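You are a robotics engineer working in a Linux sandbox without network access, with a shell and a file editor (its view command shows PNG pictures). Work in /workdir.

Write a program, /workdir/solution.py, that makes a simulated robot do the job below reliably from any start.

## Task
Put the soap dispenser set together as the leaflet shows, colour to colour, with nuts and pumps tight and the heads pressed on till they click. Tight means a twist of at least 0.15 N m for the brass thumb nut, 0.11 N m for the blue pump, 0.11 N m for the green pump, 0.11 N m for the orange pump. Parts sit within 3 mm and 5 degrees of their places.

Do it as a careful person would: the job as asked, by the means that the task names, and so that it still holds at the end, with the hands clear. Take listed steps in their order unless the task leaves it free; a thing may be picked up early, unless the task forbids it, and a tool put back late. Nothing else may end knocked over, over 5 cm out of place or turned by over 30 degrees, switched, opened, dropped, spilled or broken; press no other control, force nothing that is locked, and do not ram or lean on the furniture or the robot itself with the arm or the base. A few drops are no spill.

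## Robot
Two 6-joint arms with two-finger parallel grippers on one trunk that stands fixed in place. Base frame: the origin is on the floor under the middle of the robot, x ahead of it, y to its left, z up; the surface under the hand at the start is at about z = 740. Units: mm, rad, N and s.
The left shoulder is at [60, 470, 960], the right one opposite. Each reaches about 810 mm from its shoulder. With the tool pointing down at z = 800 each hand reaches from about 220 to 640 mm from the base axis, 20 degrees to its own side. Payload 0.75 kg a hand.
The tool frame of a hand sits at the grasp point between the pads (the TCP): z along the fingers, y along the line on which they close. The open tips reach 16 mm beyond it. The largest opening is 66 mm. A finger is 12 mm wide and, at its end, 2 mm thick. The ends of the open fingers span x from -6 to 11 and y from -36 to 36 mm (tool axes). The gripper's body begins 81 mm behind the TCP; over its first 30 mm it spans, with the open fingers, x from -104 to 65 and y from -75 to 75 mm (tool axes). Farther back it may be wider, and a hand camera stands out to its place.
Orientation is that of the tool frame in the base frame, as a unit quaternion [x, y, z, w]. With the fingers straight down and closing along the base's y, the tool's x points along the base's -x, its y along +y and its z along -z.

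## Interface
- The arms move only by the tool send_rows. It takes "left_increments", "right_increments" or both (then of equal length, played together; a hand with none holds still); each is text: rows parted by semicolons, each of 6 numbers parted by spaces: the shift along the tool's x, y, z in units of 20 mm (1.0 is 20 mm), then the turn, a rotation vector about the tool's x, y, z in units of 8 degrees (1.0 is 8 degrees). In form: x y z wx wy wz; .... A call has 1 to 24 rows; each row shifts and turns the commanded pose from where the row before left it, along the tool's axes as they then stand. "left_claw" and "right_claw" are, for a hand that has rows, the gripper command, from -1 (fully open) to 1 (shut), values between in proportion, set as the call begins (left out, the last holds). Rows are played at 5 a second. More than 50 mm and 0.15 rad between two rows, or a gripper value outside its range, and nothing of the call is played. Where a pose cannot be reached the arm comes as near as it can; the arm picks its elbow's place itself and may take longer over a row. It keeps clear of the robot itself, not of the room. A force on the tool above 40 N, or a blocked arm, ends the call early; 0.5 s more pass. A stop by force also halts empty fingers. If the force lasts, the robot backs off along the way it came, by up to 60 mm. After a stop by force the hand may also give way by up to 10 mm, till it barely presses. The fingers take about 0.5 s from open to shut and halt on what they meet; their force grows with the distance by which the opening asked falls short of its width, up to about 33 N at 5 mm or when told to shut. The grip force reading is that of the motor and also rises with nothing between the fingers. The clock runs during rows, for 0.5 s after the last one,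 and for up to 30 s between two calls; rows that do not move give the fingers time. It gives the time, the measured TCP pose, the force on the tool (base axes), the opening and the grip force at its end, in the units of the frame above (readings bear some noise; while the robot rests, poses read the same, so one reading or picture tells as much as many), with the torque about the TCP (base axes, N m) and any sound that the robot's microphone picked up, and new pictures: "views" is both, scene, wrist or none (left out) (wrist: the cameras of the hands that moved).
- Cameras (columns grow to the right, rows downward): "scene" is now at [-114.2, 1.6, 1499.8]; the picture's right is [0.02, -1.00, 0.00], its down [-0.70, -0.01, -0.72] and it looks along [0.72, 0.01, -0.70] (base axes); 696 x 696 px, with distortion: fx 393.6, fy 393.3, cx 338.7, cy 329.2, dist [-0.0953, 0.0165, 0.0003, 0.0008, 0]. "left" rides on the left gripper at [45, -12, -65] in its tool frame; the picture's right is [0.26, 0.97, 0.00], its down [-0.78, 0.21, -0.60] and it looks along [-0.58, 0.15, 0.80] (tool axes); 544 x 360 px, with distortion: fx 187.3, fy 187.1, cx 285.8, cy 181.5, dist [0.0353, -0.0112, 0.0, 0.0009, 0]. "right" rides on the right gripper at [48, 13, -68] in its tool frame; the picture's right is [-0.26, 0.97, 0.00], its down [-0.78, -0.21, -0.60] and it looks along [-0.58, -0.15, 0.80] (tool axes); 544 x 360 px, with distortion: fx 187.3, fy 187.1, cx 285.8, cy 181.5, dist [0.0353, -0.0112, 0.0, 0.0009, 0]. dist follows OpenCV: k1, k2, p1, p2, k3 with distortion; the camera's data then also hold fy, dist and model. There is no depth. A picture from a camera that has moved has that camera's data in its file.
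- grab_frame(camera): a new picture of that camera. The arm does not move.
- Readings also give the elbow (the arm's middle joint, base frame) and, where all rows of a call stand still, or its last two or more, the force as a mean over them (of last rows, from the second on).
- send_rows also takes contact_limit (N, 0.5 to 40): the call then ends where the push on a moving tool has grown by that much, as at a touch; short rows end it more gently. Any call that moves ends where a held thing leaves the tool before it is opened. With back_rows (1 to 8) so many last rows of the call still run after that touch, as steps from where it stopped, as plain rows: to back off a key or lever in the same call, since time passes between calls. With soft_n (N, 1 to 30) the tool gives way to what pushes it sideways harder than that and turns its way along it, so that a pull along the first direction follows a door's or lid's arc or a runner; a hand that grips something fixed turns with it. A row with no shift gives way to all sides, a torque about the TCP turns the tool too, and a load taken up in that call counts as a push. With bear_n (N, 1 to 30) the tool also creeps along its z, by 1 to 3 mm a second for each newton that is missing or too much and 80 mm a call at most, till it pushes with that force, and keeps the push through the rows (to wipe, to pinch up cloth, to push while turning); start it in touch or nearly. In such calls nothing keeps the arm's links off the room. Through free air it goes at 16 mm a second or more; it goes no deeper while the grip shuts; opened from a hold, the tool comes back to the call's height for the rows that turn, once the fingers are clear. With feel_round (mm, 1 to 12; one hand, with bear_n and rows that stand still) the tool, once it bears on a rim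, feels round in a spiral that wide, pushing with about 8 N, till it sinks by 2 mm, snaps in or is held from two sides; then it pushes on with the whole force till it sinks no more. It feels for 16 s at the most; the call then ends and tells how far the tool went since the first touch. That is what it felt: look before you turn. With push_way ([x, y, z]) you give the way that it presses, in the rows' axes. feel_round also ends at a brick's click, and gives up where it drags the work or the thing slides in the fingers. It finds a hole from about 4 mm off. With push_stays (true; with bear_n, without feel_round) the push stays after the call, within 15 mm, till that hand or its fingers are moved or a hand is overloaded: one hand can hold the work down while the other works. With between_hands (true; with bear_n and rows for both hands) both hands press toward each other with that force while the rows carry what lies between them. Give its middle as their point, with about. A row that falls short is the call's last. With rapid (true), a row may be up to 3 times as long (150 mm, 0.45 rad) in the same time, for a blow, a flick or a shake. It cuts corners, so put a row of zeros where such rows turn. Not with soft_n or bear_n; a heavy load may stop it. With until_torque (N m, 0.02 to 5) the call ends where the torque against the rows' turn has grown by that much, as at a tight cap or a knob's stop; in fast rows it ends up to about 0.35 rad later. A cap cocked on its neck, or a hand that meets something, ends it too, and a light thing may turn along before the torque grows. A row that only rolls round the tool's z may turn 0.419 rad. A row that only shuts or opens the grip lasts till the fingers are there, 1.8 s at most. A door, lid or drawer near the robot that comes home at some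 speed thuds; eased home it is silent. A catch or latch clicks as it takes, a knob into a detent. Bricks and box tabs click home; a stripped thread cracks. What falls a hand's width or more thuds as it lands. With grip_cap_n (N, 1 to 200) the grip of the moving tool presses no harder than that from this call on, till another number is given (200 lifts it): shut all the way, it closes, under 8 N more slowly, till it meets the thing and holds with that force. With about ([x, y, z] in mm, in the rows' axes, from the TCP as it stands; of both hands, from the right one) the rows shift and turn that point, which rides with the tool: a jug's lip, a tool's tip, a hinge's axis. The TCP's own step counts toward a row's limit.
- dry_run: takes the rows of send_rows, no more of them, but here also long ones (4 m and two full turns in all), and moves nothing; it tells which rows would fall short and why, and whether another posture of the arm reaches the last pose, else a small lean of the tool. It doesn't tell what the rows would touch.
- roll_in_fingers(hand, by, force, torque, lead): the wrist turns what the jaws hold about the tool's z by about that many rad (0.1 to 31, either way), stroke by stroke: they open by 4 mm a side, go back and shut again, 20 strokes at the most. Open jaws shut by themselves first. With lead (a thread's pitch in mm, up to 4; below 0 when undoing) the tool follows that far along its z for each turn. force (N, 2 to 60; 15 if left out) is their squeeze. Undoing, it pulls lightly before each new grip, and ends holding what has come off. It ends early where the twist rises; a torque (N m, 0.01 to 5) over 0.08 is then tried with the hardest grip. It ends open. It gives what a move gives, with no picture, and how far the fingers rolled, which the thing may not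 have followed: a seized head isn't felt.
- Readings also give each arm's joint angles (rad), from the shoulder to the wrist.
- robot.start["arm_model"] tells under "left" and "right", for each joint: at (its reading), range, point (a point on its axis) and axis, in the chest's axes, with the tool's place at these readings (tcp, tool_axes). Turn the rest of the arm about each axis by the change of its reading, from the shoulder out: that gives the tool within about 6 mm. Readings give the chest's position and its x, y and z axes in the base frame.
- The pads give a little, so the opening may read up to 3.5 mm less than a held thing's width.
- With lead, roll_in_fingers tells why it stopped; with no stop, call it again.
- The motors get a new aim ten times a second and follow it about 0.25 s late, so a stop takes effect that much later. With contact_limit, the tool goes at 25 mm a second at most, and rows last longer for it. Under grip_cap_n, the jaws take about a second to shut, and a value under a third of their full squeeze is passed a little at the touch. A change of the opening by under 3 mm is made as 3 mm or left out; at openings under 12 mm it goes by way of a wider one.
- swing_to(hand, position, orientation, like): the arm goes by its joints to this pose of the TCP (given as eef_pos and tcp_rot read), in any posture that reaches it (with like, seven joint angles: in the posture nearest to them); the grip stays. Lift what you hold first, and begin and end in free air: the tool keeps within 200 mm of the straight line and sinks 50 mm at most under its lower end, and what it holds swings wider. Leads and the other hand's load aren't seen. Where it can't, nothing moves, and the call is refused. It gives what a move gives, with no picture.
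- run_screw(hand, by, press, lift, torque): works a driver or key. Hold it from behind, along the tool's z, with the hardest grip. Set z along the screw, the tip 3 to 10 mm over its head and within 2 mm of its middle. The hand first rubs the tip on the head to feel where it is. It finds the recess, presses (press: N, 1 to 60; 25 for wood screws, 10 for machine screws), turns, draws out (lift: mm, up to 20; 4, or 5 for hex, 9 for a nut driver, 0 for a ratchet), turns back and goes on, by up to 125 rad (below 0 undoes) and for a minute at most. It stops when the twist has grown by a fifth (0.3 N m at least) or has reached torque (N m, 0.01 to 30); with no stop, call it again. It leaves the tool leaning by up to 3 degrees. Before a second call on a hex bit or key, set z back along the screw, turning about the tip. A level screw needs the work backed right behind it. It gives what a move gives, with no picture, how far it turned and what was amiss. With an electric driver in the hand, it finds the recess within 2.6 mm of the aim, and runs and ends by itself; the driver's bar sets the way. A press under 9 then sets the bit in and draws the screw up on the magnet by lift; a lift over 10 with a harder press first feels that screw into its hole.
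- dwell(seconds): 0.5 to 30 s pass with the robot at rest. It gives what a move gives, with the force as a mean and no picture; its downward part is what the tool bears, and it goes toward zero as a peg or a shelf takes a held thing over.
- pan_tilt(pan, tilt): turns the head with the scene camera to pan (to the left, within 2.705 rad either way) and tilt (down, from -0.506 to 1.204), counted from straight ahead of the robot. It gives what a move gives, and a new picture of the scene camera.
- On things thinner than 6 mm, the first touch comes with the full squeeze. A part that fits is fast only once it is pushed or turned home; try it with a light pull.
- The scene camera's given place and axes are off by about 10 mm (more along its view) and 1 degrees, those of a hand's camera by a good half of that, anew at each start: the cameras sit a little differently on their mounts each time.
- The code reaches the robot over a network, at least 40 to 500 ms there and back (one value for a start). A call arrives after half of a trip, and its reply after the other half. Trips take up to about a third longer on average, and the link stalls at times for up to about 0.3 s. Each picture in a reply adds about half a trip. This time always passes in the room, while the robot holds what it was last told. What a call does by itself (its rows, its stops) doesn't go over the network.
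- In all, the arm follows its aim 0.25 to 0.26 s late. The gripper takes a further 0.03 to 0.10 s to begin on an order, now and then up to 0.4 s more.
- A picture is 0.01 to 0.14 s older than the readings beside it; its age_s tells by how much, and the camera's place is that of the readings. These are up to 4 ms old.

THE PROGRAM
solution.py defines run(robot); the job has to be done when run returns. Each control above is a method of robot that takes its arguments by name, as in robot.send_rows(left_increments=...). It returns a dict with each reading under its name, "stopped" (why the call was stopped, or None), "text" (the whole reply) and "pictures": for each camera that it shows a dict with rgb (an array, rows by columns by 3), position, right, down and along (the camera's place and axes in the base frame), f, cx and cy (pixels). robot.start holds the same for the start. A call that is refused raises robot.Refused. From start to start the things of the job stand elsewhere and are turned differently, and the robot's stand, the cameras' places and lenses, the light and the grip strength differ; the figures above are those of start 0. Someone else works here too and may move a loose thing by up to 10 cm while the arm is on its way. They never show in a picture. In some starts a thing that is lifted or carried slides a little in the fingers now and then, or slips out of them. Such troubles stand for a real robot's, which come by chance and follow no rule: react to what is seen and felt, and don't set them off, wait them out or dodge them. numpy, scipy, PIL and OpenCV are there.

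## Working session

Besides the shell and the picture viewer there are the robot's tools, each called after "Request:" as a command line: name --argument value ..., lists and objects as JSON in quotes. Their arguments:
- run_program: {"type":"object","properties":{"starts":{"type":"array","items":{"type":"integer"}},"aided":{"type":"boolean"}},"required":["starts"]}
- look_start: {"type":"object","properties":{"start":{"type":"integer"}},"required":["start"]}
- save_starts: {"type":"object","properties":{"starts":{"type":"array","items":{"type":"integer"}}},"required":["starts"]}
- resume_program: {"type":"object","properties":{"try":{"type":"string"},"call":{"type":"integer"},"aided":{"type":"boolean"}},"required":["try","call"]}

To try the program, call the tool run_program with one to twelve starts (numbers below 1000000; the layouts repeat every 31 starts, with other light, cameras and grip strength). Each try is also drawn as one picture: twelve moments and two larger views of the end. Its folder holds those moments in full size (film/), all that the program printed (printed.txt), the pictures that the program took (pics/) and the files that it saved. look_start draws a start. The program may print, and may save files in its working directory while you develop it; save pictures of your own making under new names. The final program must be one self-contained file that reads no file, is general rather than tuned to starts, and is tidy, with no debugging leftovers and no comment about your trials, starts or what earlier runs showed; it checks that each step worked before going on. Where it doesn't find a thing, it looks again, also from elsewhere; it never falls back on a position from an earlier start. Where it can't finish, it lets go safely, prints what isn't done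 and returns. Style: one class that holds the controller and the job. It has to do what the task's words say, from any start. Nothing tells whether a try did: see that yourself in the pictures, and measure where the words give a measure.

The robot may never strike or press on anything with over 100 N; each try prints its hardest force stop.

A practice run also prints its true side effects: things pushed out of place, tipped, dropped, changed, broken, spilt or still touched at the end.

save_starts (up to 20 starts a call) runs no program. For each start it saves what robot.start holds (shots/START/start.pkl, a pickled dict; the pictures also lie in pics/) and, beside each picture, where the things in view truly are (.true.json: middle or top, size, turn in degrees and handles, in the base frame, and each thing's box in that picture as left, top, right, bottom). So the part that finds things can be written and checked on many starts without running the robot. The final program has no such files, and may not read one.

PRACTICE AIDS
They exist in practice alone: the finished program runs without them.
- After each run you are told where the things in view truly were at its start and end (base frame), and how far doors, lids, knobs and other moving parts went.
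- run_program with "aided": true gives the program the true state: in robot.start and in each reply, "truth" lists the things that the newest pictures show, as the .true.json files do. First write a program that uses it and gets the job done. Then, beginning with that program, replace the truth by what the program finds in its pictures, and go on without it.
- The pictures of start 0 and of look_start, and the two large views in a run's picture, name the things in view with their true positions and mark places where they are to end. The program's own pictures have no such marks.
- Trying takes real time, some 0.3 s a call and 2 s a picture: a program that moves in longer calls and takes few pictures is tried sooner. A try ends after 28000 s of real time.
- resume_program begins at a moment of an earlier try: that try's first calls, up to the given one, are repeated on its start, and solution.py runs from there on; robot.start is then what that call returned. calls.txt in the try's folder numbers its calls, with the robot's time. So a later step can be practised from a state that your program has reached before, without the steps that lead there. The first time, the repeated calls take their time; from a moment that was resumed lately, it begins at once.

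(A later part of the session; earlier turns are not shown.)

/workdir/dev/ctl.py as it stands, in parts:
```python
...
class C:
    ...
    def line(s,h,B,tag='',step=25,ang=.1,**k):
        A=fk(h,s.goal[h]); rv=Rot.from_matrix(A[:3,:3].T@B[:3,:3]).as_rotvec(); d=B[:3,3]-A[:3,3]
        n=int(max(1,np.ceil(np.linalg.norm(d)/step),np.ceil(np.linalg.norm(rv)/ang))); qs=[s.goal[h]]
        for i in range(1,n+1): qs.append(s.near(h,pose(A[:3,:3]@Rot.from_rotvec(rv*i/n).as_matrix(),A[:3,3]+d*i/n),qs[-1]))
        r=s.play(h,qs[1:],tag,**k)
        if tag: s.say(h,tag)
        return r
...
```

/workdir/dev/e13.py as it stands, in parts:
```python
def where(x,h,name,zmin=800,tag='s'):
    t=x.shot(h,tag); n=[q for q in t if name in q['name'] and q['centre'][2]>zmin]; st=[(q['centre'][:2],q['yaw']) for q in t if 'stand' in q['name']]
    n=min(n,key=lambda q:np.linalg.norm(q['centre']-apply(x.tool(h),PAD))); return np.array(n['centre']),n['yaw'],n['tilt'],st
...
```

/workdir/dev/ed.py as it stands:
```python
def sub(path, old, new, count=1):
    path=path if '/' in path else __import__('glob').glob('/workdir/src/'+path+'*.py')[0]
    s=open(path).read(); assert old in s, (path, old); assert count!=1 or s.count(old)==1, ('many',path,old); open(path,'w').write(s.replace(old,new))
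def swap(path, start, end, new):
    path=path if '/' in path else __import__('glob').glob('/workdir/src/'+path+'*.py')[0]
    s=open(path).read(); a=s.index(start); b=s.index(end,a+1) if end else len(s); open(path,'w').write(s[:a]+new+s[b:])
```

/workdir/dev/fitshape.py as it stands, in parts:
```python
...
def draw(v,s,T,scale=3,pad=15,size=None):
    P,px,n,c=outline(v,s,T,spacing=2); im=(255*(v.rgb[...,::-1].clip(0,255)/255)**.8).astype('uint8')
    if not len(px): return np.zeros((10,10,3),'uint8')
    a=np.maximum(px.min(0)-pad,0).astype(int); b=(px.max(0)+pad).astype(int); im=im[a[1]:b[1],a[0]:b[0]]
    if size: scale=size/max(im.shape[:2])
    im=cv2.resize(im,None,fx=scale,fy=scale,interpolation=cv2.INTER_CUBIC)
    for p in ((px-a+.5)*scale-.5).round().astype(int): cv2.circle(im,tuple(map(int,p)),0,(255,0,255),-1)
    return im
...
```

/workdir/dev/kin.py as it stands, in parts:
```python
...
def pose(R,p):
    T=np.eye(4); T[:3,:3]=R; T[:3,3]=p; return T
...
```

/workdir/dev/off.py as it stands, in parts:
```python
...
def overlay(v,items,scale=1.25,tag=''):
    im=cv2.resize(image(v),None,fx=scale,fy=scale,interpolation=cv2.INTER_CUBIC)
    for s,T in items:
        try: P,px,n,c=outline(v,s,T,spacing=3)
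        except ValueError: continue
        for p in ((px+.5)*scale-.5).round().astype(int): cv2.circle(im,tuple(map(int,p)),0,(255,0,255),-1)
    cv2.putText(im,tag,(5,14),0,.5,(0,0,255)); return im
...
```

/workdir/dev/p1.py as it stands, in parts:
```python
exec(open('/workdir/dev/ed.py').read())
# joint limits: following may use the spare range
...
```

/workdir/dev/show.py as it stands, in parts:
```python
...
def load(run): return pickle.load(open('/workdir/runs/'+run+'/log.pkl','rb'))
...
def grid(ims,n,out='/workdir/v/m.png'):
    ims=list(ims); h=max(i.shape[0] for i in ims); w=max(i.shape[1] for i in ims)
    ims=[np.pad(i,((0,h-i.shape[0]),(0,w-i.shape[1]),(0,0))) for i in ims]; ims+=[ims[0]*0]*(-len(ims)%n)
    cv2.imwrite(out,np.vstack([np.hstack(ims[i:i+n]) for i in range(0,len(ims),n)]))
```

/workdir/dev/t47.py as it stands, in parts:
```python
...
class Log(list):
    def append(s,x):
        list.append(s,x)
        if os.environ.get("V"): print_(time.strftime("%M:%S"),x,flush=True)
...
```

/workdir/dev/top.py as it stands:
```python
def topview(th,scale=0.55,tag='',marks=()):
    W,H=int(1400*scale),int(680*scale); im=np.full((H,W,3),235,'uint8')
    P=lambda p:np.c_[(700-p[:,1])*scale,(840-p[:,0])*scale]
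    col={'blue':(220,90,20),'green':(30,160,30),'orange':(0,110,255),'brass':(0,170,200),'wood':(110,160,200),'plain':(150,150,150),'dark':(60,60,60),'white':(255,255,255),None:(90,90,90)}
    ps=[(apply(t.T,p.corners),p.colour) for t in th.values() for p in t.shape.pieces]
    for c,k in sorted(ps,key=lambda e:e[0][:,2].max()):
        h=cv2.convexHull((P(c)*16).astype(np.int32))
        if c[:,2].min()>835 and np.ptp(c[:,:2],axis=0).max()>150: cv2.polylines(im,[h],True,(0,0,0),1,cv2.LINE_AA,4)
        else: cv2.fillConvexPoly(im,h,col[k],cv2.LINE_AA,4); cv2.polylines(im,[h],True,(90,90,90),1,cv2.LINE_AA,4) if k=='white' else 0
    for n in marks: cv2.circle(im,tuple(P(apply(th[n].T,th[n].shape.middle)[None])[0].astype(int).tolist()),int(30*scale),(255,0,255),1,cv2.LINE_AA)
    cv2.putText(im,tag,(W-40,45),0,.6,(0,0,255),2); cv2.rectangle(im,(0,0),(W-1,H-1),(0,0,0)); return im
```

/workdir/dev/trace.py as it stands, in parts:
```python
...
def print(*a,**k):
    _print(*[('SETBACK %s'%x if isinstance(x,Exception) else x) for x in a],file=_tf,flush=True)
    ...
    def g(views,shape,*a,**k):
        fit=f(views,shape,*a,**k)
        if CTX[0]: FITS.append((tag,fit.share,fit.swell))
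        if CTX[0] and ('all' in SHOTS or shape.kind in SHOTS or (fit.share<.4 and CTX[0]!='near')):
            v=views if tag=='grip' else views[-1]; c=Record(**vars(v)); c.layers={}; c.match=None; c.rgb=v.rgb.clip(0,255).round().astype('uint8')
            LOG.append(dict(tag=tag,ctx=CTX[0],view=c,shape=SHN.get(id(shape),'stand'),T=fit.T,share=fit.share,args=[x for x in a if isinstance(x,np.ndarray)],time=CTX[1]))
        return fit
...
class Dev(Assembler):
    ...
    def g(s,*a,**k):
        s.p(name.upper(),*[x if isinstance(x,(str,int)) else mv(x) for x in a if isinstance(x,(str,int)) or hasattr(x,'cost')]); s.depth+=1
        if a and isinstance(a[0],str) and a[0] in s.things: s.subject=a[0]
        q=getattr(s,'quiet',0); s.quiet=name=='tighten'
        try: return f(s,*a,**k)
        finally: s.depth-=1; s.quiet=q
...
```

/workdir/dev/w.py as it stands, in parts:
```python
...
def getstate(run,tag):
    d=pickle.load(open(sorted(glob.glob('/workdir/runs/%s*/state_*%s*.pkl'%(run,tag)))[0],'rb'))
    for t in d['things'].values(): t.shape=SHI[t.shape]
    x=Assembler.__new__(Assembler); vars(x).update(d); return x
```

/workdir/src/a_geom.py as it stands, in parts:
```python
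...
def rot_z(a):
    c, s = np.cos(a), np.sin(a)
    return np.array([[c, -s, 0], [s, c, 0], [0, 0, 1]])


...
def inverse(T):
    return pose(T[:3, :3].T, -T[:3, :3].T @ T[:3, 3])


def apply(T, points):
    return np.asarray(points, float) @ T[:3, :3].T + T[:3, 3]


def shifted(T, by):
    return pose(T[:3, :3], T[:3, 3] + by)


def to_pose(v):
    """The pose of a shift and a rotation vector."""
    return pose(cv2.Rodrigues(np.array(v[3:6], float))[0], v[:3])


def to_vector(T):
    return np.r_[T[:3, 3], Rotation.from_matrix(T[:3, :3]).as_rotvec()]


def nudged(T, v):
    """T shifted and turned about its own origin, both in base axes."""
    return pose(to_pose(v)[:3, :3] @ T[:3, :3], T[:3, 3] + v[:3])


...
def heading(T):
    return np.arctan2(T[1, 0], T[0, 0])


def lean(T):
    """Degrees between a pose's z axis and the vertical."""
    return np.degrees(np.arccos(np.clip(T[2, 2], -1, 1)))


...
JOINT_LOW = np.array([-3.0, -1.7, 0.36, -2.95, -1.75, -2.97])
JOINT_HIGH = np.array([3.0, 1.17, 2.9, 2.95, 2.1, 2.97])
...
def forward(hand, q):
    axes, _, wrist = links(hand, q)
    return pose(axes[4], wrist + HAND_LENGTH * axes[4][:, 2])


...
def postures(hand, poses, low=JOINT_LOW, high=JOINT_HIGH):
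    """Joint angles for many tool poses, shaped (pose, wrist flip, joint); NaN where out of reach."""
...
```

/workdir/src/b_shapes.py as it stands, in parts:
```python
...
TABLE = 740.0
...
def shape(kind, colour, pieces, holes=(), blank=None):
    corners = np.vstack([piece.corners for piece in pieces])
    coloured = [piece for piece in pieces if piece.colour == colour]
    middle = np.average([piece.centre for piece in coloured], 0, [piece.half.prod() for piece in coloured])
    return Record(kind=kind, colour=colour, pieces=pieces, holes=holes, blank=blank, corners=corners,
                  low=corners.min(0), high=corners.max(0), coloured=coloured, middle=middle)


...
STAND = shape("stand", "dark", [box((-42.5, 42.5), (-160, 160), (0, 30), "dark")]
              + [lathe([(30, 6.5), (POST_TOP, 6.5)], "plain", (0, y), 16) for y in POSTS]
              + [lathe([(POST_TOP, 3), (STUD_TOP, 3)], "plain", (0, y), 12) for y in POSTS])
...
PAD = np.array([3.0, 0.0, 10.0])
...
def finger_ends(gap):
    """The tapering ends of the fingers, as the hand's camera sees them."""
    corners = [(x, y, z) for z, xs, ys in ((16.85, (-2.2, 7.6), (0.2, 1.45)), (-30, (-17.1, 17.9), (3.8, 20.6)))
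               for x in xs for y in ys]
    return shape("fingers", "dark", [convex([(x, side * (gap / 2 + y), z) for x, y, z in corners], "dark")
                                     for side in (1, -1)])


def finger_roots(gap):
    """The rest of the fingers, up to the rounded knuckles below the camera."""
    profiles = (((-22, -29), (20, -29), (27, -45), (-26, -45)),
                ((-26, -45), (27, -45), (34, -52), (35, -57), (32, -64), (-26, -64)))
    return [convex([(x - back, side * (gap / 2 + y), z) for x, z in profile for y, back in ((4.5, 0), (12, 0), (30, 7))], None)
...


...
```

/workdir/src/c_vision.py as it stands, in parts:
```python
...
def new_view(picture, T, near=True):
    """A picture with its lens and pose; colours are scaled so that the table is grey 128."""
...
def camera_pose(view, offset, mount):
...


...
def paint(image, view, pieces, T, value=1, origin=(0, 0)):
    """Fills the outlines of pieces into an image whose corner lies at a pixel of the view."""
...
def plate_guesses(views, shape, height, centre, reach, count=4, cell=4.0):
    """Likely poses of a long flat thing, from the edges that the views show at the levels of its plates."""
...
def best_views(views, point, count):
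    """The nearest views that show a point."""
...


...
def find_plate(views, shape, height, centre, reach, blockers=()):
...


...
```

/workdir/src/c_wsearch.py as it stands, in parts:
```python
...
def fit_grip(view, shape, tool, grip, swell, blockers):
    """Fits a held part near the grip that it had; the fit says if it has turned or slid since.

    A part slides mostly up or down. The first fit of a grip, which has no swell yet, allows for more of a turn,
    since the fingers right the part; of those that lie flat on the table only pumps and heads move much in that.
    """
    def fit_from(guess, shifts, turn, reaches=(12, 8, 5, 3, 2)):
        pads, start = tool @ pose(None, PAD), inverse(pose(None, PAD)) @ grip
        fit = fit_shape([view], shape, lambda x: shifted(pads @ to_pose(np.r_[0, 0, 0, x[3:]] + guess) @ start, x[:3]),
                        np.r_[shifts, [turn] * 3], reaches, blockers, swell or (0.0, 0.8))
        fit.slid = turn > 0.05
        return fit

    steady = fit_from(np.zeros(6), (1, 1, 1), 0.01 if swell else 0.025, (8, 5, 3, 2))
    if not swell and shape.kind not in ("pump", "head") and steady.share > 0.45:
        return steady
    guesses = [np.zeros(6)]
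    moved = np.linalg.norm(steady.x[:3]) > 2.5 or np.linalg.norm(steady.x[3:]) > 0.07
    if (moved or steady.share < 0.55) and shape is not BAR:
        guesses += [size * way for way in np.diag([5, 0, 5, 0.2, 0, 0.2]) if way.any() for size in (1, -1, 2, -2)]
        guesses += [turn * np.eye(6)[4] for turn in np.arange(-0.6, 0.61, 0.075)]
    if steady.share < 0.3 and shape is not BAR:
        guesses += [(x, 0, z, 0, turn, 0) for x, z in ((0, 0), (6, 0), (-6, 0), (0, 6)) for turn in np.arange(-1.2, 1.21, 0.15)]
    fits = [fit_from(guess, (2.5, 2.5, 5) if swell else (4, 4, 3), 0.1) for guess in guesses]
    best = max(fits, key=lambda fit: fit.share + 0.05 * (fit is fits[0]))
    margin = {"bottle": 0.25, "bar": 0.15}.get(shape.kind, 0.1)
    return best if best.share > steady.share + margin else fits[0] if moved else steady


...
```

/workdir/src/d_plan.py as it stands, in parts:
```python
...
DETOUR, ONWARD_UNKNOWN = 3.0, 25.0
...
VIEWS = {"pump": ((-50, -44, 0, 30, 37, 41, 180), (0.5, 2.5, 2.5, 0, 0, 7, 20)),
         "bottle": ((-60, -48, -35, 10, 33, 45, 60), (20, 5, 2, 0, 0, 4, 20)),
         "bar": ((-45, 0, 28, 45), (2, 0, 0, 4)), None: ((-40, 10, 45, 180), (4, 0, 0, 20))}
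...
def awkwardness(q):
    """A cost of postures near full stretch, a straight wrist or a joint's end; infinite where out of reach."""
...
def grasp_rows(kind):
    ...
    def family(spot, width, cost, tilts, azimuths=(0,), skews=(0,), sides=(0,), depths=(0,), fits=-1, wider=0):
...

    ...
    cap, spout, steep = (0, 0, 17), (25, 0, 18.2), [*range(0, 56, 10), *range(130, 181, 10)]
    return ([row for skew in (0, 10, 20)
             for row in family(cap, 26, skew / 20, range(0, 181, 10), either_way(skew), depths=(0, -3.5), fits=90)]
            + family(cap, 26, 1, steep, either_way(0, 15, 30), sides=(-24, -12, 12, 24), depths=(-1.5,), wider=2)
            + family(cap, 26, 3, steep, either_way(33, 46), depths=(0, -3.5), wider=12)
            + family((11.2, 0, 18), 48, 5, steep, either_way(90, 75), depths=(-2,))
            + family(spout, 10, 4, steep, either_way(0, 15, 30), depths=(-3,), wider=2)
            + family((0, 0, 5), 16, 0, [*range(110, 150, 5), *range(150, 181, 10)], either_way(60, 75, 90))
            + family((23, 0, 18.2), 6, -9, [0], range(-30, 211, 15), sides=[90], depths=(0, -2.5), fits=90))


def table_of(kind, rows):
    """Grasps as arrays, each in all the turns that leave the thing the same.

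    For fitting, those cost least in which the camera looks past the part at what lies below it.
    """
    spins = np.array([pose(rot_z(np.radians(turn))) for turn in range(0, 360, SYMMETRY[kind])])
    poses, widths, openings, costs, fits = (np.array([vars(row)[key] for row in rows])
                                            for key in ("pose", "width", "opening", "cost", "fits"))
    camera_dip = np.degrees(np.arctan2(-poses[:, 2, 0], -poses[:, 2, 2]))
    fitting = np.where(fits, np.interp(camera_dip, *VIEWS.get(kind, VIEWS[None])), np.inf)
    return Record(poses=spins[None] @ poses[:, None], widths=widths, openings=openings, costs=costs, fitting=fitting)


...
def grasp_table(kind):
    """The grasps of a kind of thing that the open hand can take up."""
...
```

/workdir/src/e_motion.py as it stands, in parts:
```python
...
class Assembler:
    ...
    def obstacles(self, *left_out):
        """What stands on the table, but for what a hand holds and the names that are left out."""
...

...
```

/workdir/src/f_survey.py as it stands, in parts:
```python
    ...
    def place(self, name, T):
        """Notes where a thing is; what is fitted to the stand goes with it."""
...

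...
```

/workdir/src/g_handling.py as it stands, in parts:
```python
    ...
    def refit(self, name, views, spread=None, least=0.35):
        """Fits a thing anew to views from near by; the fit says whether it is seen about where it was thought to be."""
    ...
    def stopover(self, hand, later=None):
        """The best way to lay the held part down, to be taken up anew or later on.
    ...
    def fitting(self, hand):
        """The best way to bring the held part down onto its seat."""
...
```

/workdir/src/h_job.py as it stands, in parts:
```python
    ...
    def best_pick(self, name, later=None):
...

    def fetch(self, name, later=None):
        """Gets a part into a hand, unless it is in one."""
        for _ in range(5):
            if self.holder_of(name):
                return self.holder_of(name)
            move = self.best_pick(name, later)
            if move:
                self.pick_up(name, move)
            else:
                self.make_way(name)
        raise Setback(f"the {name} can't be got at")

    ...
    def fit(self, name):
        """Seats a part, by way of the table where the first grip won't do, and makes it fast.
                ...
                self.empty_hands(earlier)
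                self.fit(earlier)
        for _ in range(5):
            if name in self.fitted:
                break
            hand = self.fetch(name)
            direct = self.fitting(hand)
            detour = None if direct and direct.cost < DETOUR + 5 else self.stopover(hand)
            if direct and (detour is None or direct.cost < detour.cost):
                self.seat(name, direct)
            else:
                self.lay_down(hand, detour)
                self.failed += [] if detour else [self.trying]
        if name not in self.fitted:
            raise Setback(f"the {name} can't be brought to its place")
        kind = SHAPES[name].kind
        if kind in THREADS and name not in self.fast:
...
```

View /workdir/v/m.png

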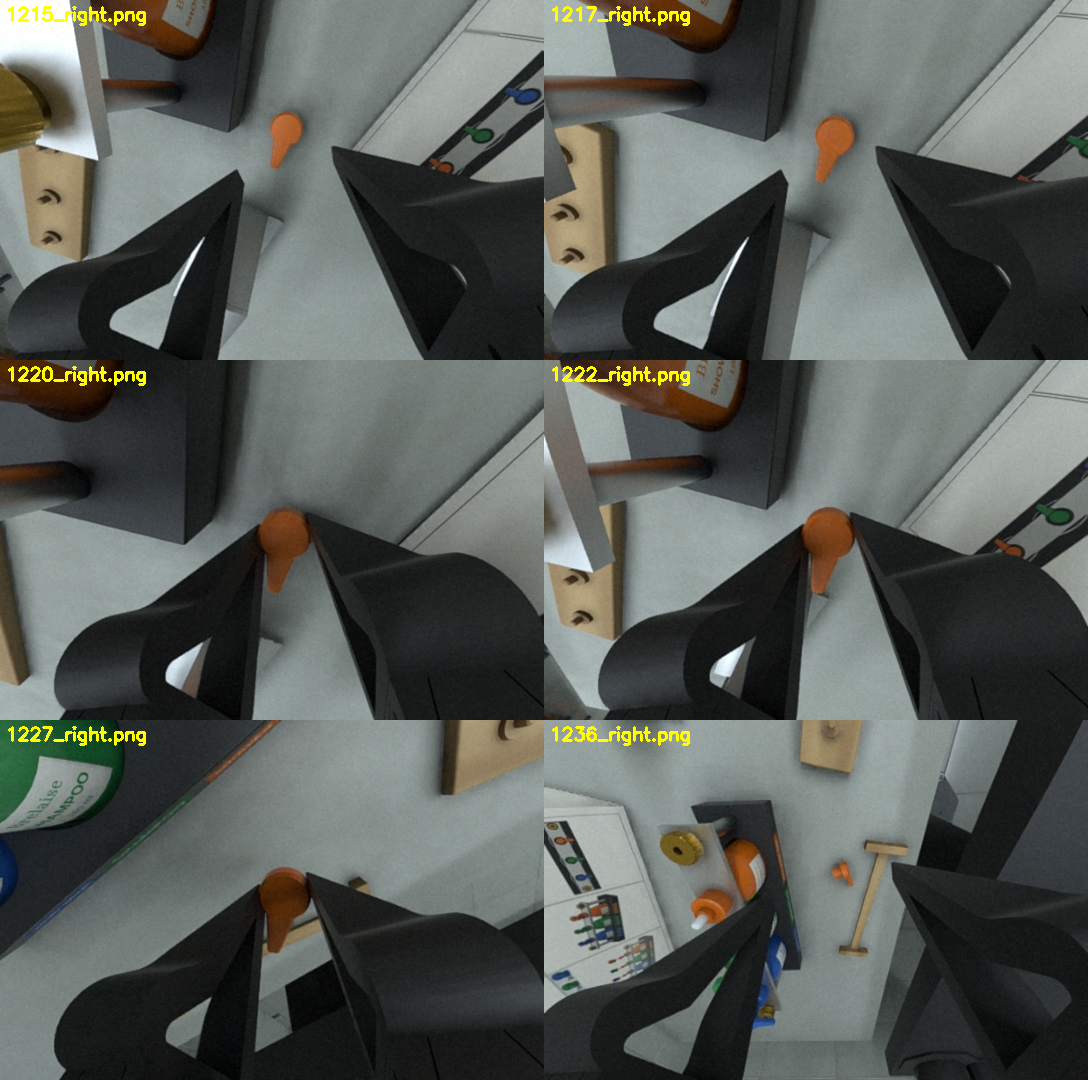

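```bash
cd /workdir && cat > dev/t56.py <<'E'
exec(open('/workdir/dev/w.py').read())
def rawview(run,n,hand,x,gap):
    f=glob.glob('/workdir/runs/%s*/pics/%d_%s.png'%(run,n,hand))[0]; j=json.load(open(f[:-4]+'.json')); j['rgb']=cv2.imread(f)[...,::-1]
    arm=x.arms[hand]; v=new_view(j,arm.mount)
    paint(v.hidden,v,finger_ends(gap).pieces+finger_roots(gap),np.eye(4)); v.hidden=cv2.dilate(v.hidden,np.ones((7,7),np.uint8))
    s=1 if hand=='right' else -1
    given=pose(np.array([[-.26*s,.97,0],[-.78,-.21*s,-.6],[-.58,-.15*s,.8]]).T,[48,13,-68] if s>0 else [45,-12,-65]); given[:3,:3]=Rotation.from_matrix(given[:3,:3]).as_matrix()
    cam=pose(Rotation.from_matrix(np.array([j['right'],j['down'],j['along']]).T).as_matrix(),j['position']); tool=cam@inverse(given)
    q=postures(hand,tool[None],JOINT_LOW-.2,JOINT_HIGH+.2)[0]; q=q[np.argmin(awkwardness(q))]
    v.hand,v.joints=hand,q; v.T=camera_pose(v,arm.offset,arm.mount); return v,forward(hand,q+arm.offset)
if sys.argv[0].endswith('t56.py'):
    x=getstate('072_start185','fit_orange_head'); t=x.things['orange head']
    V=[rawview('072_start185',n,'right',x,50)[0] for n in(1215,1217)]
    f=x.refit('orange head',V); print(f.share,t.T[:3,3])
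    v,tool=rawview('072_start185',1220,'right',x,24.5); g=inverse(tool)@t.T; print(g[:3,3])
    _fs=fit_shape
    def fit_shape(*a,**k):
        f=_fs(*a,**k); d=to_vector(pose(None,-PAD)@inverse(tool)@f.T@inverse(g)@pose(None,PAD)); print('  %.2f %.1f'%(f.share,f.swell),d[:3].round(1),np.degrees(d[3:]).round(),'lean %.0f'%lean(f.T)); return f
    ims=[]
    for dy in(0,1.5,-1.5):
        print(dy); f=fit_grip(v,t.shape,tool,shifted(g,[0,dy,0]),None,[]); print('->',f.share,lean(f.T)); ims.append(draw(v,t.shape,f.T,size=400))
    grid(ims,3)
E
export OMP_NUM_THREADS=1 OPENBLAS_NUM_THREADS=1; python dev/t56.py | head -100
```

```text
0.9290322580645162 [ 553.52 -202.06  738.96]
[ 0.43 -0.11 26.76]
0
  0.46 -0.4 [-0.9  0.  -0.4] [-0. -0. -0.] lean 1
  0.69 0.7 [-2.6 -0.5  2.2] [ 2. -2. -7.] lean 2
  0.70 0.6 [-2.2 -0.4  1.5] [ 2. -1. -7.] lean 1
  0.77 0.8 [-5.7 -2.2  3.7] [ 5.  4. -7.] lean 6
  0.05 -0.1 [ 5.1 -2.6 -2. ] [3. 0. 1.] lean 4
  0.75 0.9 [-6.3 -2.4  4.8] [ 7.  4. -6.] lean 7
  0.72 0.8 [-3.5 -0.4  3.7] [ 2. -4. -7.] lean 4
  0.71 0.4 [-4.1 -1.7  0.8] [ 1.  4. -8.] lean 4
  0.69 1.0 [-4.1 -0.5  4.8] [ 3. -4. -6.] lean 5
  0.49 -0.5 [ 0.5 -0.4 -7.8] [-0. -2. -6.] lean 3
  0.77 0.2 [-2.  -0.   1.4] [13.  5. -3.] lean 13
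  0.73 0.7 [-2.9 -0.3  2.6] [-1. -4. -8.] lean 5
  0.74 -0.1 [-2.4  0.4  2.3] [18.  5. -1.] lean 18
  0.76 0.3 [-2.5  0.1  1.7] [-13. -11. -11.] lean 18
  0.47 -0.1 [-1.1 -0.2 -0. ] [-4. -4.  9.] lean 5
  0.71 0.7 [-2.6 -0.5  2.3] [-0. -3. -8.] lean 4
  0.52 -0.1 [-1.2 -0.3  0.1] [-5. -4. 22.] lean 4
  0.71 0.7 [-2.9 -0.4  2.7] [ 1. -3. -7.] lean 4
  0.55 0.0 [-1.8  0.4  0.4] [  2. -33.  -7.] lean 33
  0.64 0.1 [-1.6  0.6  0.4] [  3. -24.  -6.] lean 24
  0.61 0.1 [-1.4  0.8 -0.1] [  1. -26.  -6.] lean 26
  0.63 0.1 [-1.3  0.8 -0.3] [ -2. -27.  -7.] lean 27
  0.63 0.6 [-3.3  0.1  3.4] [-2. -8. -8.] lean 9
  0.70 0.7 [-3.5 -0.1  3.6] [-1. -6. -7.] lean 7
  0.76 0.7 [-3.  -0.2  2.9] [ 1. -4. -7.] lean 4
  0.73 0.7 [-3.1 -0.3  3.1] [ 1. -4. -7.] lean 4
  0.69 0.7 [-2.6 -0.5  2.2] [ 2. -2. -7.] lean 2
  0.71 0.6 [-2.2 -0.4  1.6] [ 3.  0. -7.] lean 2
  0.72 0.6 [-2.  -0.6  1.1] [ 5.  2. -6.] lean 5
  0.74 0.6 [-1.5 -0.6  0.2] [ 7.  5. -6.] lean 7
  0.79 0.4 [-0.9 -0.3 -0.9] [10.  8. -5.] lean 12
  0.75 0.4 [-0.9 -0.3 -0.9] [10.  8. -5.] lean 12
  0.66 0.5 [-2.6 -1.7 -1.1] [13. 16. -7.] lean 20
  0.54 -0.1 [-3.1 -1.4 -0.1] [  3.  17. -11.] lean 17
  0.56 -0.1 [-3.  -1.3 -0.1] [  3.  17. -11.] lean 17
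-> 0.7869306105154532 11.890378734010094
1.5
  0.65 0.0 [-1.3  0.8 -0.2] [ 2. -0. -5.] lean 1
  0.71 0.7 [-2.5 -0.4  2. ] [ 2. -1. -7.] lean 2
  0.66 0.5 [-2.2 -0.4  1.5] [ 3. -1. -7.] lean 1
  0.79 0.8 [-5.7 -2.2  3.7] [ 6.  4. -7.] lean 6
  0.00 0.0 [10.   1.5 -0. ] [-0.  0.  0.] lean 0
  0.75 0.9 [-6.3 -2.4  4.8] [ 8.  4. -6.] lean 7
  0.72 0.8 [-3.5 -0.4  3.6] [ 2. -4. -7.] lean 4
  0.74 0.4 [-1.4 -0.3  0.2] [ 4.  2. -7.] lean 3
  0.68 1.0 [-4.1 -0.5  4.7] [ 2. -5. -6.] lean 5
  0.49 -0.5 [ 0.5 -0.3 -7.9] [-0. -2. -6.] lean 3
  0.75 0.2 [-2.1 -0.   1.6] [13.  4. -3.] lean 13
  0.78 0.7 [-2.7 -0.3  2.4] [-1. -4. -8.] lean 5
  0.72 -0.1 [-2.5  0.4  2.4] [18.  5. -0.] lean 18
  0.76 0.2 [-2.6  0.2  1.8] [-13. -11. -11.] lean 19
  0.69 0.6 [-2.9 -0.2  2.7] [ 3. -2. -6.] lean 3
  0.69 0.7 [-2.6 -0.5  2.2] [-0. -3. -8.] lean 3
  0.51 -0.2 [-1.2 -0.3  0.1] [-4. -3. 22.] lean 4
  0.71 0.7 [-2.9 -0.4  2.6] [ 1. -3. -7.] lean 3
  0.60 -0.1 [-1.8  0.5  0.5] [  2. -33.  -7.] lean 33
  0.65 0.1 [-1.4  0.5 -0.3] [  3. -27.  -6.] lean 27
  0.64 0.1 [-1.4  0.4  0.2] [  3. -24.  -7.] lean 24
  0.66 -0.0 [-1.4  0.8 -0.2] [ -2. -27.  -7.] lean 27
  0.56 -0.0 [-1.4  0.9  0.8] [  2. -17.  -6.] lean 18
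  0.63 0.7 [-3.  -0.4  2.8] [ 2. -3. -7.] lean 3
  0.75 0.6 [-3.  -0.2  2.9] [ 1. -4. -7.] lean 4
  0.72 0.7 [-2.9 -0.3  2.6] [ 0. -4. -7.] lean 4
  0.71 0.7 [-2.5 -0.4  2. ] [ 2. -1. -7.] lean 2
  0.71 0.6 [-2.2 -0.4  1.6] [ 3.  0. -7.] lean 2
  0.75 0.6 [-2.  -0.6  1.1] [ 5.  2. -6.] lean 5
  0.77 0.5 [-1.1 -0.4 -0.4] [10.  6. -5.] lean 11
  0.75 0.5 [-1.  -0.4 -0.7] [10.  7. -5.] lean 11
  0.73 0.5 [-0.8 -0.4 -0.9] [ 9.  7. -6.] lean 10
  0.66 0.4 [-1.1 -0.1 -0.6] [ 9.  8. -5.] lean 12
  0.56 -0.1 [-2.9 -1.3 -0.2] [  4.  17. -11.] lean 17
  0.56 -0.2 [-3.  -1.4 -0.2] [  4.  17. -11.] lean 17
-> 0.7857142857142857 5.753077950775695
-1.5
  0.40 -0.2 [-1.  -0.3 -0.2] [-1.  0. -0.] lean 1
  0.69 0.7 [-2.6 -0.5  2.2] [ 1. -2. -7.] lean 2
  0.75 0.6 [-2.1 -0.5  1.5] [ 2. -1. -7.] lean 1
  0.78 0.8 [-5.9 -2.3  4.1] [ 7.  4. -6.] lean 7
  0.08 -0.1 [ 2.5 -2.3 -2.6] [0. 0. 0.] lean 0
  0.72 0.9 [-6.3 -2.4  4.8] [ 8.  4. -6.] lean 8
  0.71 0.8 [-3.5 -0.4  3.7] [ 2. -4. -7.] lean 4
  0.69 0.4 [-4.2 -1.8  1.1] [ 1.  4. -8.] lean 4
  0.69 1.0 [-4.2 -0.5  4.8] [ 3. -4. -6.] lean 5
  0.58 -0.9 [-0.  -0.4 -6.2] [-2.  4. -8.] lean 5
  0.77 0.2 [-2.  -0.1  1.4] [13.  5. -3.] lean 13
  0.78 0.7 [-2.8 -0.3  2.6] [-1. -4. -8.] lean 5
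  0.75 -0.1 [-2.2  0.3  1.8] [17.  5. -1.] lean 18
  0.46 -0.1 [-3.1 -1.7 -0.3] [-29.  -1.   0.] lean 29
  0.47 -0.2 [-1.3 -0.2  0.4] [-2. -2. 12.] lean 2
  0.70 0.7 [-4.8 -2.   2. ] [ 1.  3. -8.] lean 3
  0.52 -0.1 [-1.2 -0.3  0.1] [-5. -4. 21.] lean 4
  0.70 0.6 [-4.5 -1.9  1.4] [-1.  3. -9.] lean 4
  0.58 -0.0 [-1.9  0.5  0.6] [  1. -33.  -7.] lean 33
  0.70 -0.4 [-4.2 -0.6  1.9] [ -0. -25.  -8.] lean 25
  0.72 -0.3 [-4.  -0.8  1.6] [ -2. -24.  -9.] lean 25
  0.72 -0.3 [-3.9 -0.9  1.5] [ -3. -23.  -9.] lean 24
  0.72 -0.2 [-1.7  0.5  1.1] [  3. -10.  -6.] lean 11
```

```bash
cd /workdir && cat > dev/t57.py <<'E'
exec(open('/workdir/dev/w.py').read())
x=getstate('072_start185','02711'); n='orange head'; x.failed=[]
m=x.best_pick(n); print(m.hand,m.cost,m.width,m.fits)
for d in ([0,0,0,0,0,0],[.6,-1.1,-.3,.02,0,.02],[0,-1.2,1,.02,0,.03]):
    a=x.arms[m.hand]; a.held=n; a.grip=to_pose(np.array(d,float))@inverse(m.grasp); a.hold=Record(move=m,grip=a.grip,swell=None,unseen=0)
    f=x.fitting(m.hand); s=x.stopover(m.hand); print(f and (f.cost,f.q.round(2),180-lean(forward(m.hand,f.q))), s and (s.cost,lean(s.T),s.T[:3,3]))
E
export OMP_NUM_THREADS=1 OPENBLAS_NUM_THREADS=1; python dev/t57.py; grep -l 'w6 ' runs/0[5-7]*/trace.txt | while read f; do echo $f; grep -E 'SEAT.*w6 ' $f; done
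```

```text
right 10.092054432193061 6 True
(np.float64(3.5093397989134196), array([ 1.06,  0.69,  1.83, -1.78,  1.42, -2.18]), np.float64(89.6828468751432)) (np.float64(12.021549448214284), np.float64(90.00000000000001), array([ 260., -210.,  754.]))
(np.float64(16.656148139341326), array([ 1.06,  0.7 ,  1.83, -1.79,  1.43, -2.19]), np.float64(90.82869300233708)) (np.float64(12.042263376357571), np.float64(90.00000000000001), array([ 260., -210.,  754.]))
(np.float64(14.97637092535723), array([ 1.06,  0.7 ,  1.83, -1.79,  1.44, -2.2 ]), np.float64(90.82860108744195)) (np.float64(11.953355758826696), np.float64(90.00000000000001), array([ 260., -210.,  754.]))
runs/055_start83/trace.txt
2352 SEAT green head left c3 w6 tilt89 e1.87
runs/057_start116/trace.txt
2010 SEAT green head right c8 w6 tilt90 e1.49
runs/057_start92/trace.txt
2148 SEAT blue head left c7 w6 tilt90 e1.64
runs/061_start105/trace.txt
2468 SEAT blue head left c6 w6 tilt90 e1.59
2906 SEAT green head left c8 w6 tilt90 e1.22
runs/061_start117/trace.txt
2152 SEAT green head left c11 w6 tilt90 e2.05
runs/063_start136/trace.txt
3234 SEAT green head right c20 w6 tilt91 e1.07
runs/065_start167/trace.txt
2346 SEAT green head left c4 w6 tilt89 e1.87
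runs/067_start175/trace.txt
1947 SEAT green head right c10 w6 tilt90 e1.26
runs/067_start178/trace.txt
1975 SEAT green head right c6 w6 tilt90 e1.46
runs/068_start176/trace.txt
2672 SEAT green head right c9 w6 tilt90 e0.85
2906 SEAT green head left c3 w6 tilt90 e1.91
runs/072_start185/trace.txt
```

```bash
cd /workdir && cat > /tmp/a.py <<'E'
exec(open('/workdir/dev/w.py').read())
t=grasp_table('head'); s=t.widths==6
print(np.c_[t.costs[s],t.fitting[s]].T.round(1))
E
export OMP_NUM_THREADS=1 OPENBLAS_NUM_THREADS=1; python /tmp/a.py; cat dev/t47.py
```

```text
[[2.2 3.1 2.2 3.1 2.2 3.1 2.2 3.1 2.2 3.1 2.2 3.1 2.2 3.1 2.2 3.1 2.2 3.1 2.2 3.1 2.2 3.1 2.2 3.1 2.2 3.1 2.2 3.1 2.2 3.1 2.2 3.1 2.2 3.1 2.2 3.1 2.2 3.1 2.2 3.1 2.2 3.1 2.2 3.1 2.2 3.1
  2.2 3.1 2.2 3.1 2.2 3.1 2.2 3.1 2.2 3.1 2.2 3.1 2.2 3.1 2.2 3.1 2.2 3.1]
 [0.8 0.8 0.8 0.8 4.  4.  0.8 0.8 4.  4.  0.8 0.8 4.  4.  0.8 0.8 4.  4.  0.8 0.8 4.  4.  0.8 0.8 4.  4.  0.8 0.8 4.  4.  0.8 0.8 4.  4.  0.8 0.8 4.  4.  0.8 0.8 4.  4.  0.8 0.8 4.  4.
  0.8 0.8 4.  4.  0.8 0.8 4.  4.  0.8 0.8 4.  4.  0.8 0.8 4.  4.  4.  4. ]]
# offline whole-job planner test with noise: t47.py SEED LAYOUT..
exec(open('/workdir/dev/w.py').read())
import time,traceback
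class Fake(Assembler):
    def __init__(s,th,rng):
        s.rng=rng; s.things=th; s.arms={h:Record(held=None,grip=None,hold=None) for h in HANDS}; s.fitted=[]; s.failed=[]; s.dragged={}; s.lost=set(); s.searched=set()
        s.fast=set(); s.done=set(); s.sunk=dict.fromkeys(ORDER,0.); s.log=Log(); s.robot=Record(Refused=KeyError); s.trying=None
        g=np.r_[rng.normal(0,3),rng.normal(0,4),0]
        for n,t in th.items(): t.T=shifted(t.T,g); s.jog(n,1,.005)
        s.homes={n:t.T for n,t in th.items()}; s.area=ConvexHull([apply(t.T,t.shape.middle)[:2] for t in s.obstacles('leaflet')]).equations
    def jog(s,n,d,a): s.things[n].T=nudged(s.things[n].T,np.r_[s.rng.normal(0,d,2),0,0,0,s.rng.normal(0,a)])
    def drag(s,name,m):
        f=s.things[name]; r=[k for k in ORDER if k not in s.fitted and rides_on(f,s.things[k])]; T=f.T
        goal=nudged(between(T,m.goal,s.rng.uniform(.75,1.05)),np.r_[s.rng.normal(0,1.5,2),0,0,0,s.rng.normal(0,.015)]); mo=goal@inverse(T)
        s.log.append('DRAG %s %s %.0f'%(name.split()[-1],(goal-T)[:2,3].round(),np.degrees(heading(mo))))
        s.place(name,goal); s.homes[name]=goal
        for k in r: s.things[k].T=mo@s.things[k].T
    def survey(s): pass
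    def search(s,name): s.searched.add(name); s.lost.discard(name); s.jog(name,.7,.005)
    def free_hands(s): pass
    def park(s,h): pass
    def pick_up(s,name,m):
        s.trying=m; a=s.arms[m.hand]; a.held=name; a.grip=inverse(m.grasp); a.hold=Record(move=m)
        if m.cost>15: s.log.append('pick %s c%.0f w%d'%(name,m.cost,m.width))
    def lay_down(s,hand,m):
        a=s.arms[hand]; n=a.held; s.log.append(('lay%.0f '%m.cost if m else 'LAYBACK ')+n); m=m or a.hold.move; s.things[n].T=m.T; a.held=None; s.jog(n,3,.05)
    def seat(s,name,m):
        s.arms[m.hand].held=None; s.fitted.append(name); s.things[name].T=m.T
        if m.cost>8: s.log.append('seat %s c%.0f'%(name,m.cost))
    def tighten(s,name):
        m=s.best_turn(name,[-LONG_STROKE]); s.fast.add(name)
        if m.cost>9: s.log.append('turn %s c%.0f t%.0f a%.0f'%(name,m.cost,180-lean(forward(m.hand,m.q)),np.degrees(m.angle)))
    def press_on(s,name): s.best_turn(name,[.2,-.2]); s.fast.add(name)
    def face_front(s,name): s.best_turn(name,[s.askew(name)+.2])
print_=print
import os
class Log(list):
    def append(s,x):
        list.append(s,x)
        if os.environ.get("V"): print_(time.strftime("%M:%S"),x,flush=True)
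def one(n):
    t0=time.time(); x=Fake(getworld(n),np.random.default_rng(1000*int(sys.argv[1])+n))
    globals()['print']=lambda *a:x.log.append('!'+str(a[0]))
    try: x.work()
    except Exception: x.log.append(traceback.format_exc()[-600:])
    print_(n,'t%.0f'%(time.time()-t0),'; '.join(x.log).replace('orange','o').replace('green','g').replace('blue','b'),flush=True)
from multiprocessing import Pool
with Pool(2) as p: p.map(one,list(map(int,sys.argv[2:])),1)
```

```bash
cd /workdir && python - <<'E'
exec(open('dev/ed.py').read())
sub('d','''    fitting = np.where(fits, np.interp(camera_dip, *VIEWS.get(kind, VIEWS[None])), np.inf)
''','''    level = np.hypot(poses[:, 2, 0], poses[:, 2, 2])
    fitting = np.where(fits, level * np.interp(camera_dip, *VIEWS.get(kind, VIEWS[None])), np.inf)
''')
sub('d','''    For fitting, those cost least in which the camera looks past the part at what lies below it.
''','''    For fitting, those cost least in which the camera looks past the part at what lies below it;
    that counts as far as the fingers close along a level line.
''')
sub('d','family((23, 0, 18.2), 6, -9,','family((23, 0, 18.2), 6, -8,')
sub('h','''        for _ in range(5):
            if name in self.fitted:
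                break
''','''        for count in range(5):
            if name in self.fitted:
                break
''')
sub('h','direct.cost < detour.cost):','direct.cost < detour.cost + DETOUR * count):')
sub('c_wsearch','''    best = max(fits, key=lambda fit: fit.share + 0.05 * (fit is fits[0]))
''','''    for fit in fits:
        turn = np.linalg.norm(to_vector(inverse(tool @ grip) @ fit.T)[3:])
        fit.doubt = min(turn, 0.25) if shape.kind == "head" and not swell else 0.05 * (fit is not fits[0])
    best = max(fits, key=lambda fit: fit.share - fit.doubt)
''')
sub('c_wsearch','''    since the fingers right the part; of those that lie flat on the table only pumps and heads move much in that.
''','''    since the fingers right the part; of those that lie flat on the table only pumps and heads move much in that.
    A head's outline says little of its tilt, so the least turn that explains it is taken.
''')
E
awk '$2>3060 && $2<3110' runs/072_start185/calls.txt | head -3;  ls runs/072_start185/pics | awk -F_ '$1>1480' | grep png | sort -n | tr '\n' ' '; export OMP_NUM_THREADS=1 OPENBLAS_NUM_THREADS=1; python dev/t56.py | grep -e '->'
```

```text
1448 3061.7 s send_rows
1449 3063.1 s send_rows
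1450 3066.1 s swing_to
1482_right.png 1485_right.png 1487_right.png 1489_right.png 1498_right.png 1500_right.png 1502_right.png 1504_right.png 1506_right.png 1513_right.png 1515_right.png 1518_right.png 1533_left.png 1535_left.png 1537_left.png 1539_left.png 1541_left.png 1546_right.png 1548_right.png 1550_right.png 1552_right.png 1554_right.png 1558_left.png 1560_left.png 1562_left.png 1565_left.png 1567_left.png 1569_left.png 1571_left.png 1573_left.png 1575_left.png 1577_left.png 1579_left.png 1583_right.png 1585_right.png 1587_right.png 1591_right.png 1593_right.png 1595_right.png 1597_right.png 1600_right.png 1602_right.png 1604_right.png 1606_right.png -> 0.7550846293002744 4.076947099712527
-> 0.7798444664996603 4.886869646358222
-> 0.7642543613401234 3.5161558511015496
```

```bash
cd /workdir && cat > dev/t58.py <<'E'
exec(open('/workdir/dev/t56.py').read())
x=getstate('072_start185','03024'); y=getstate('072_start185','03212')
V=[rawview('072_start185',n,'left',x,66)[0] for n in(1533,1535,1537,1539,1541)]+[rawview('072_start185',n,'right',x,66)[0] for n in(1546,1548,1550,1552,1554)]
print(x.things['stand'].T[:3,3],np.degrees(heading(x.things['stand'].T)),y.things['stand'].T[:3,3],np.degrees(heading(y.things['stand'].T)))
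T0=pose(rot_z(np.radians(3)),(479,-54,740)); x.lost={'stand'}
for d in([0,0,0],[8,0,.03],[-6,6,-.04],[14,0,.05],[0,12,0]):
    x.place('stand',nudged(T0,np.r_[d[0],d[1],0,0,0,d[2]])); t=time.time(); f=x.refit('stand',best_views(V,T0[:3,3],6)); print('refit',d,'%.2f'%f.share,f.T[:3,3],np.degrees(heading(f.T)),time.time()-t)
    x.place('stand',nudged(T0,np.r_[d[0],d[1],0,0,0,d[2]])); f=find_plate(V,STAND,TABLE,T0[:2,3],(130,130),x.obstacles('stand')); print('  plate %.2f'%f.share,f.T[:3,3],np.degrees(heading(f.T)))
print([(T[:2,3],np.degrees(heading(T))) for T in plate_guesses(V,STAND,TABLE,T0[:2,3],(130,130))])
grid([overlay(v,[(STAND,T0)],.75) for v in V[:9]],3)
E
export OMP_NUM_THREADS=1 OPENBLAS_NUM_THREADS=1; python dev/t58.py
```

```text
[469.27 -52.18 739.77] 0.10189970447360526 [476.56 -73.4  739.52] 3.0765339347860245
refit [0, 0, 0] 0.71 [477.53 -54.92 741.24] 2.6737337125655856 2.0552268028259277
  plate 0.77 [477.76 -54.97 740.09] 2.8747906899133455
refit [8, 0, 0.03] 0.52 [477.99 -54.98 741.62] 2.99458953646861 1.5749120712280273
  plate 0.79 [476.27 -56.15 740.06] 2.931574006085926
refit [-6, 6, -0.04] 0.69 [477.54 -54.91 741.23] 2.678130950268889 1.6719398498535156
  plate 0.62 [477.77 -54.87 740.11] 2.867448526864906
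refit [14, 0, 0.05] 0.72 [477.45 -54.95 741.34] 2.672664598899484 22.337286710739136
  plate 0.68 [476.29 -55.78 740.08] 2.927930633776749
refit [0, 12, 0] 0.50 [476.96 -46.71 743.55] 2.676314456757065 1.7267937660217285
  plate 0.74 [477.75 -54.97 740.08] 2.8645350668052787
[(array([479., -54.]), np.float64(2.5)), (array([367., -62.]), np.float64(5.0)), (array([495., -50.]), np.float64(5.0)), (array([475., -26.]), np.float64(2.5))]
```

View /workdir/v/m.png

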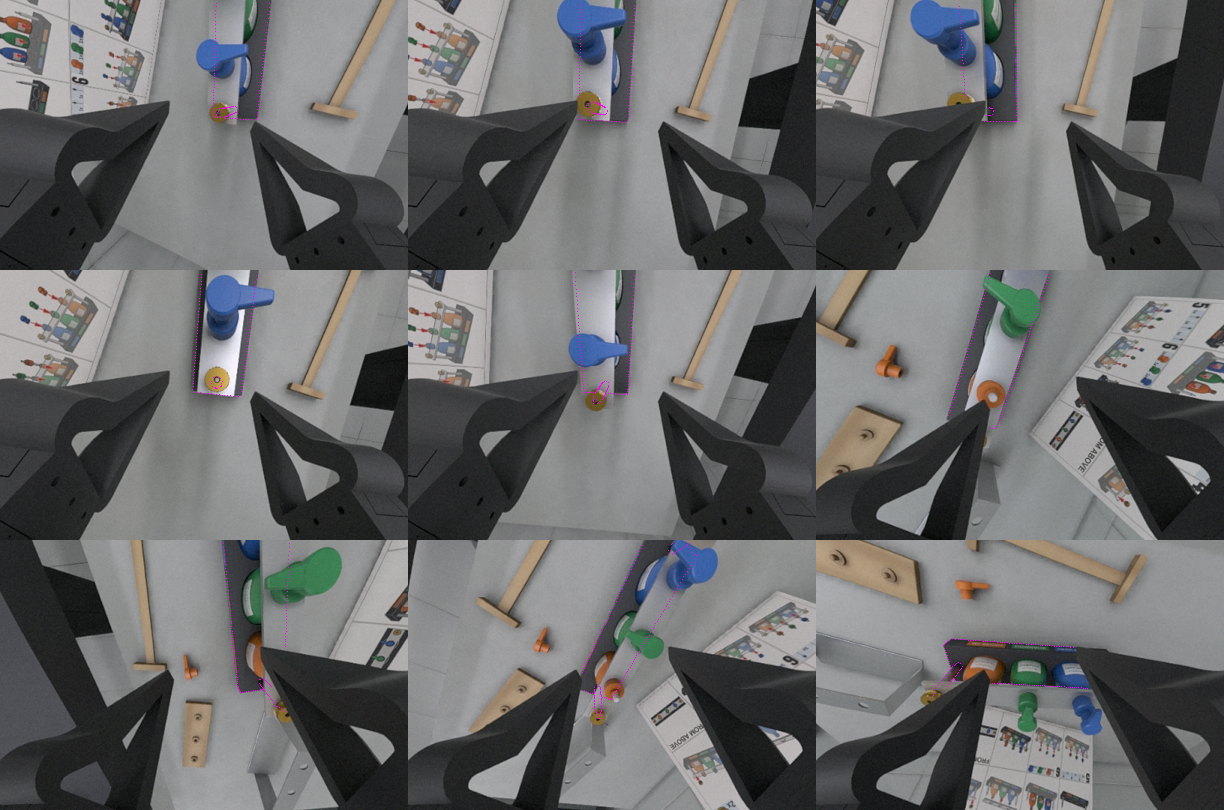

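```bash
cd /workdir && cat > dev/t58.py <<'E'
exec(open('/workdir/dev/t56.py').read())
x=getstate('072_start185','03024'); y=getstate('072_start185','03212')
V=[rawview('072_start185',n,'left',x,66)[0] for n in(1533,1535,1537,1539,1541)]+[rawview('072_start185',n,'right',x,66)[0] for n in(1546,1548,1550,1552,1554)]
for n in ('neck bar','green bottle','blue head'): print(n,apply(inverse(y.things['stand'].T),y.things[n].T[:3,3]),lean(y.things[n].T))
print(y.homes['stand'][:3,3],y.dragged['stand'][:3,3],y.lost,y.fitted)
T0=pose(rot_z(np.radians(3)),(479,-54,740)); x.lost={'stand'}
for d in([0,0,0,.03,0,0],[0,0,0,0,.05,0],[25,0,0,0,0,.1],[0,25,0,0,0,0],[0,-25,0,0,0,0],[-20,0,0,0,0,0]):
    x.place('stand',nudged(T0,np.array(d))); c=apply(x.things['stand'].T,STAND.middle)[:2]; f=find_plate(V,STAND,TABLE,c,(130,130),x.obstacles('stand')); print(d,'  plate %.2f'%f.share,f.T[:3,3],np.degrees(heading(f.T)))
f=find_plate(V,STAND,TABLE,T0[:2,3],(130,130),x.obstacles('stand',*x.fitted)); print('none  plate %.2f'%f.share,f.T[:3,3],np.degrees(heading(f.T)))
E
export OMP_NUM_THREADS=1 OPENBLAS_NUM_THREADS=1; python dev/t58.py; awk '$2>3040 && $2<3125' runs/072_start185/calls.txt | awk '{printf "%s:%s ",$2,substr($4,1,2)}'
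```

```text
neck bar [  0.1    0.31 107.  ] 0.20346625345559521
green bottle [-0.43  1.14  9.88] 0.38139695407421237
blue head [  2.11  85.61 141.5 ] 0.07753859490326646
[476.56 -73.4  739.52] [469.27 -52.18 739.77] set() ['orange bottle', 'green bottle', 'blue bottle', 'neck bar', 'left nut', 'right nut', 'blue pump', 'green pump', 'orange pump', 'blue head', 'green head']
[0, 0, 0, 0.03, 0, 0]   plate 0.72 [477.76 -54.98 740.1 ] 2.874990056248584
[0, 0, 0, 0, 0.05, 0]   plate 0.76 [476.31 -56.24 740.53] 3.046181509691192
[25, 0, 0, 0, 0, 0.1]   plate 0.63 [477.28 -55.01 740.71] 3.0350434490295832
[0, 25, 0, 0, 0, 0]   plate 0.68 [477.8  -54.42 740.88] 2.939929674464697
[0, -25, 0, 0, 0, 0]   plate 0.60 [477.36 -55.25 740.69] 2.9578887363839703
[-20, 0, 0, 0, 0, 0]   plate 0.33 [478.31 -55.17 740.13] 2.6043532312715625
none  plate 0.38 [477.76 -54.96 740.09] 2.856632797869358
3041.0:sw 3042.9:sw 3044.0:se 3046.3:se 3047.4:se 3050.2:se 3051.7:se 3052.8:se 3054.6:se 3056.2:se 3057.5:se 3059.8:se 3061.7:se 3063.1:se 3066.1:sw 3067.8:sw 3069.8:sw 3071.7:sw 3073.6:sw 3075.7:sw 3077.5:sw 3079.3:sw 3080.4:se 3082.1:sw 3083.1:se 3084.5:sw 3085.5:se 3087.0:sw 3088.1:se 3089.7:sw 3090.7:se 3092.8:se 3096.1:sw 3098.0:sw 3099.9:sw 3100.9:se 3102.8:sw 3103.8:se 3105.5:sw 3106.6:se 3108.5:sw 3109.5:se 3112.7:sw 3113.7:se 3116.5:se 3120.4:sw 3123.1:sw 3124.2:se 
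```

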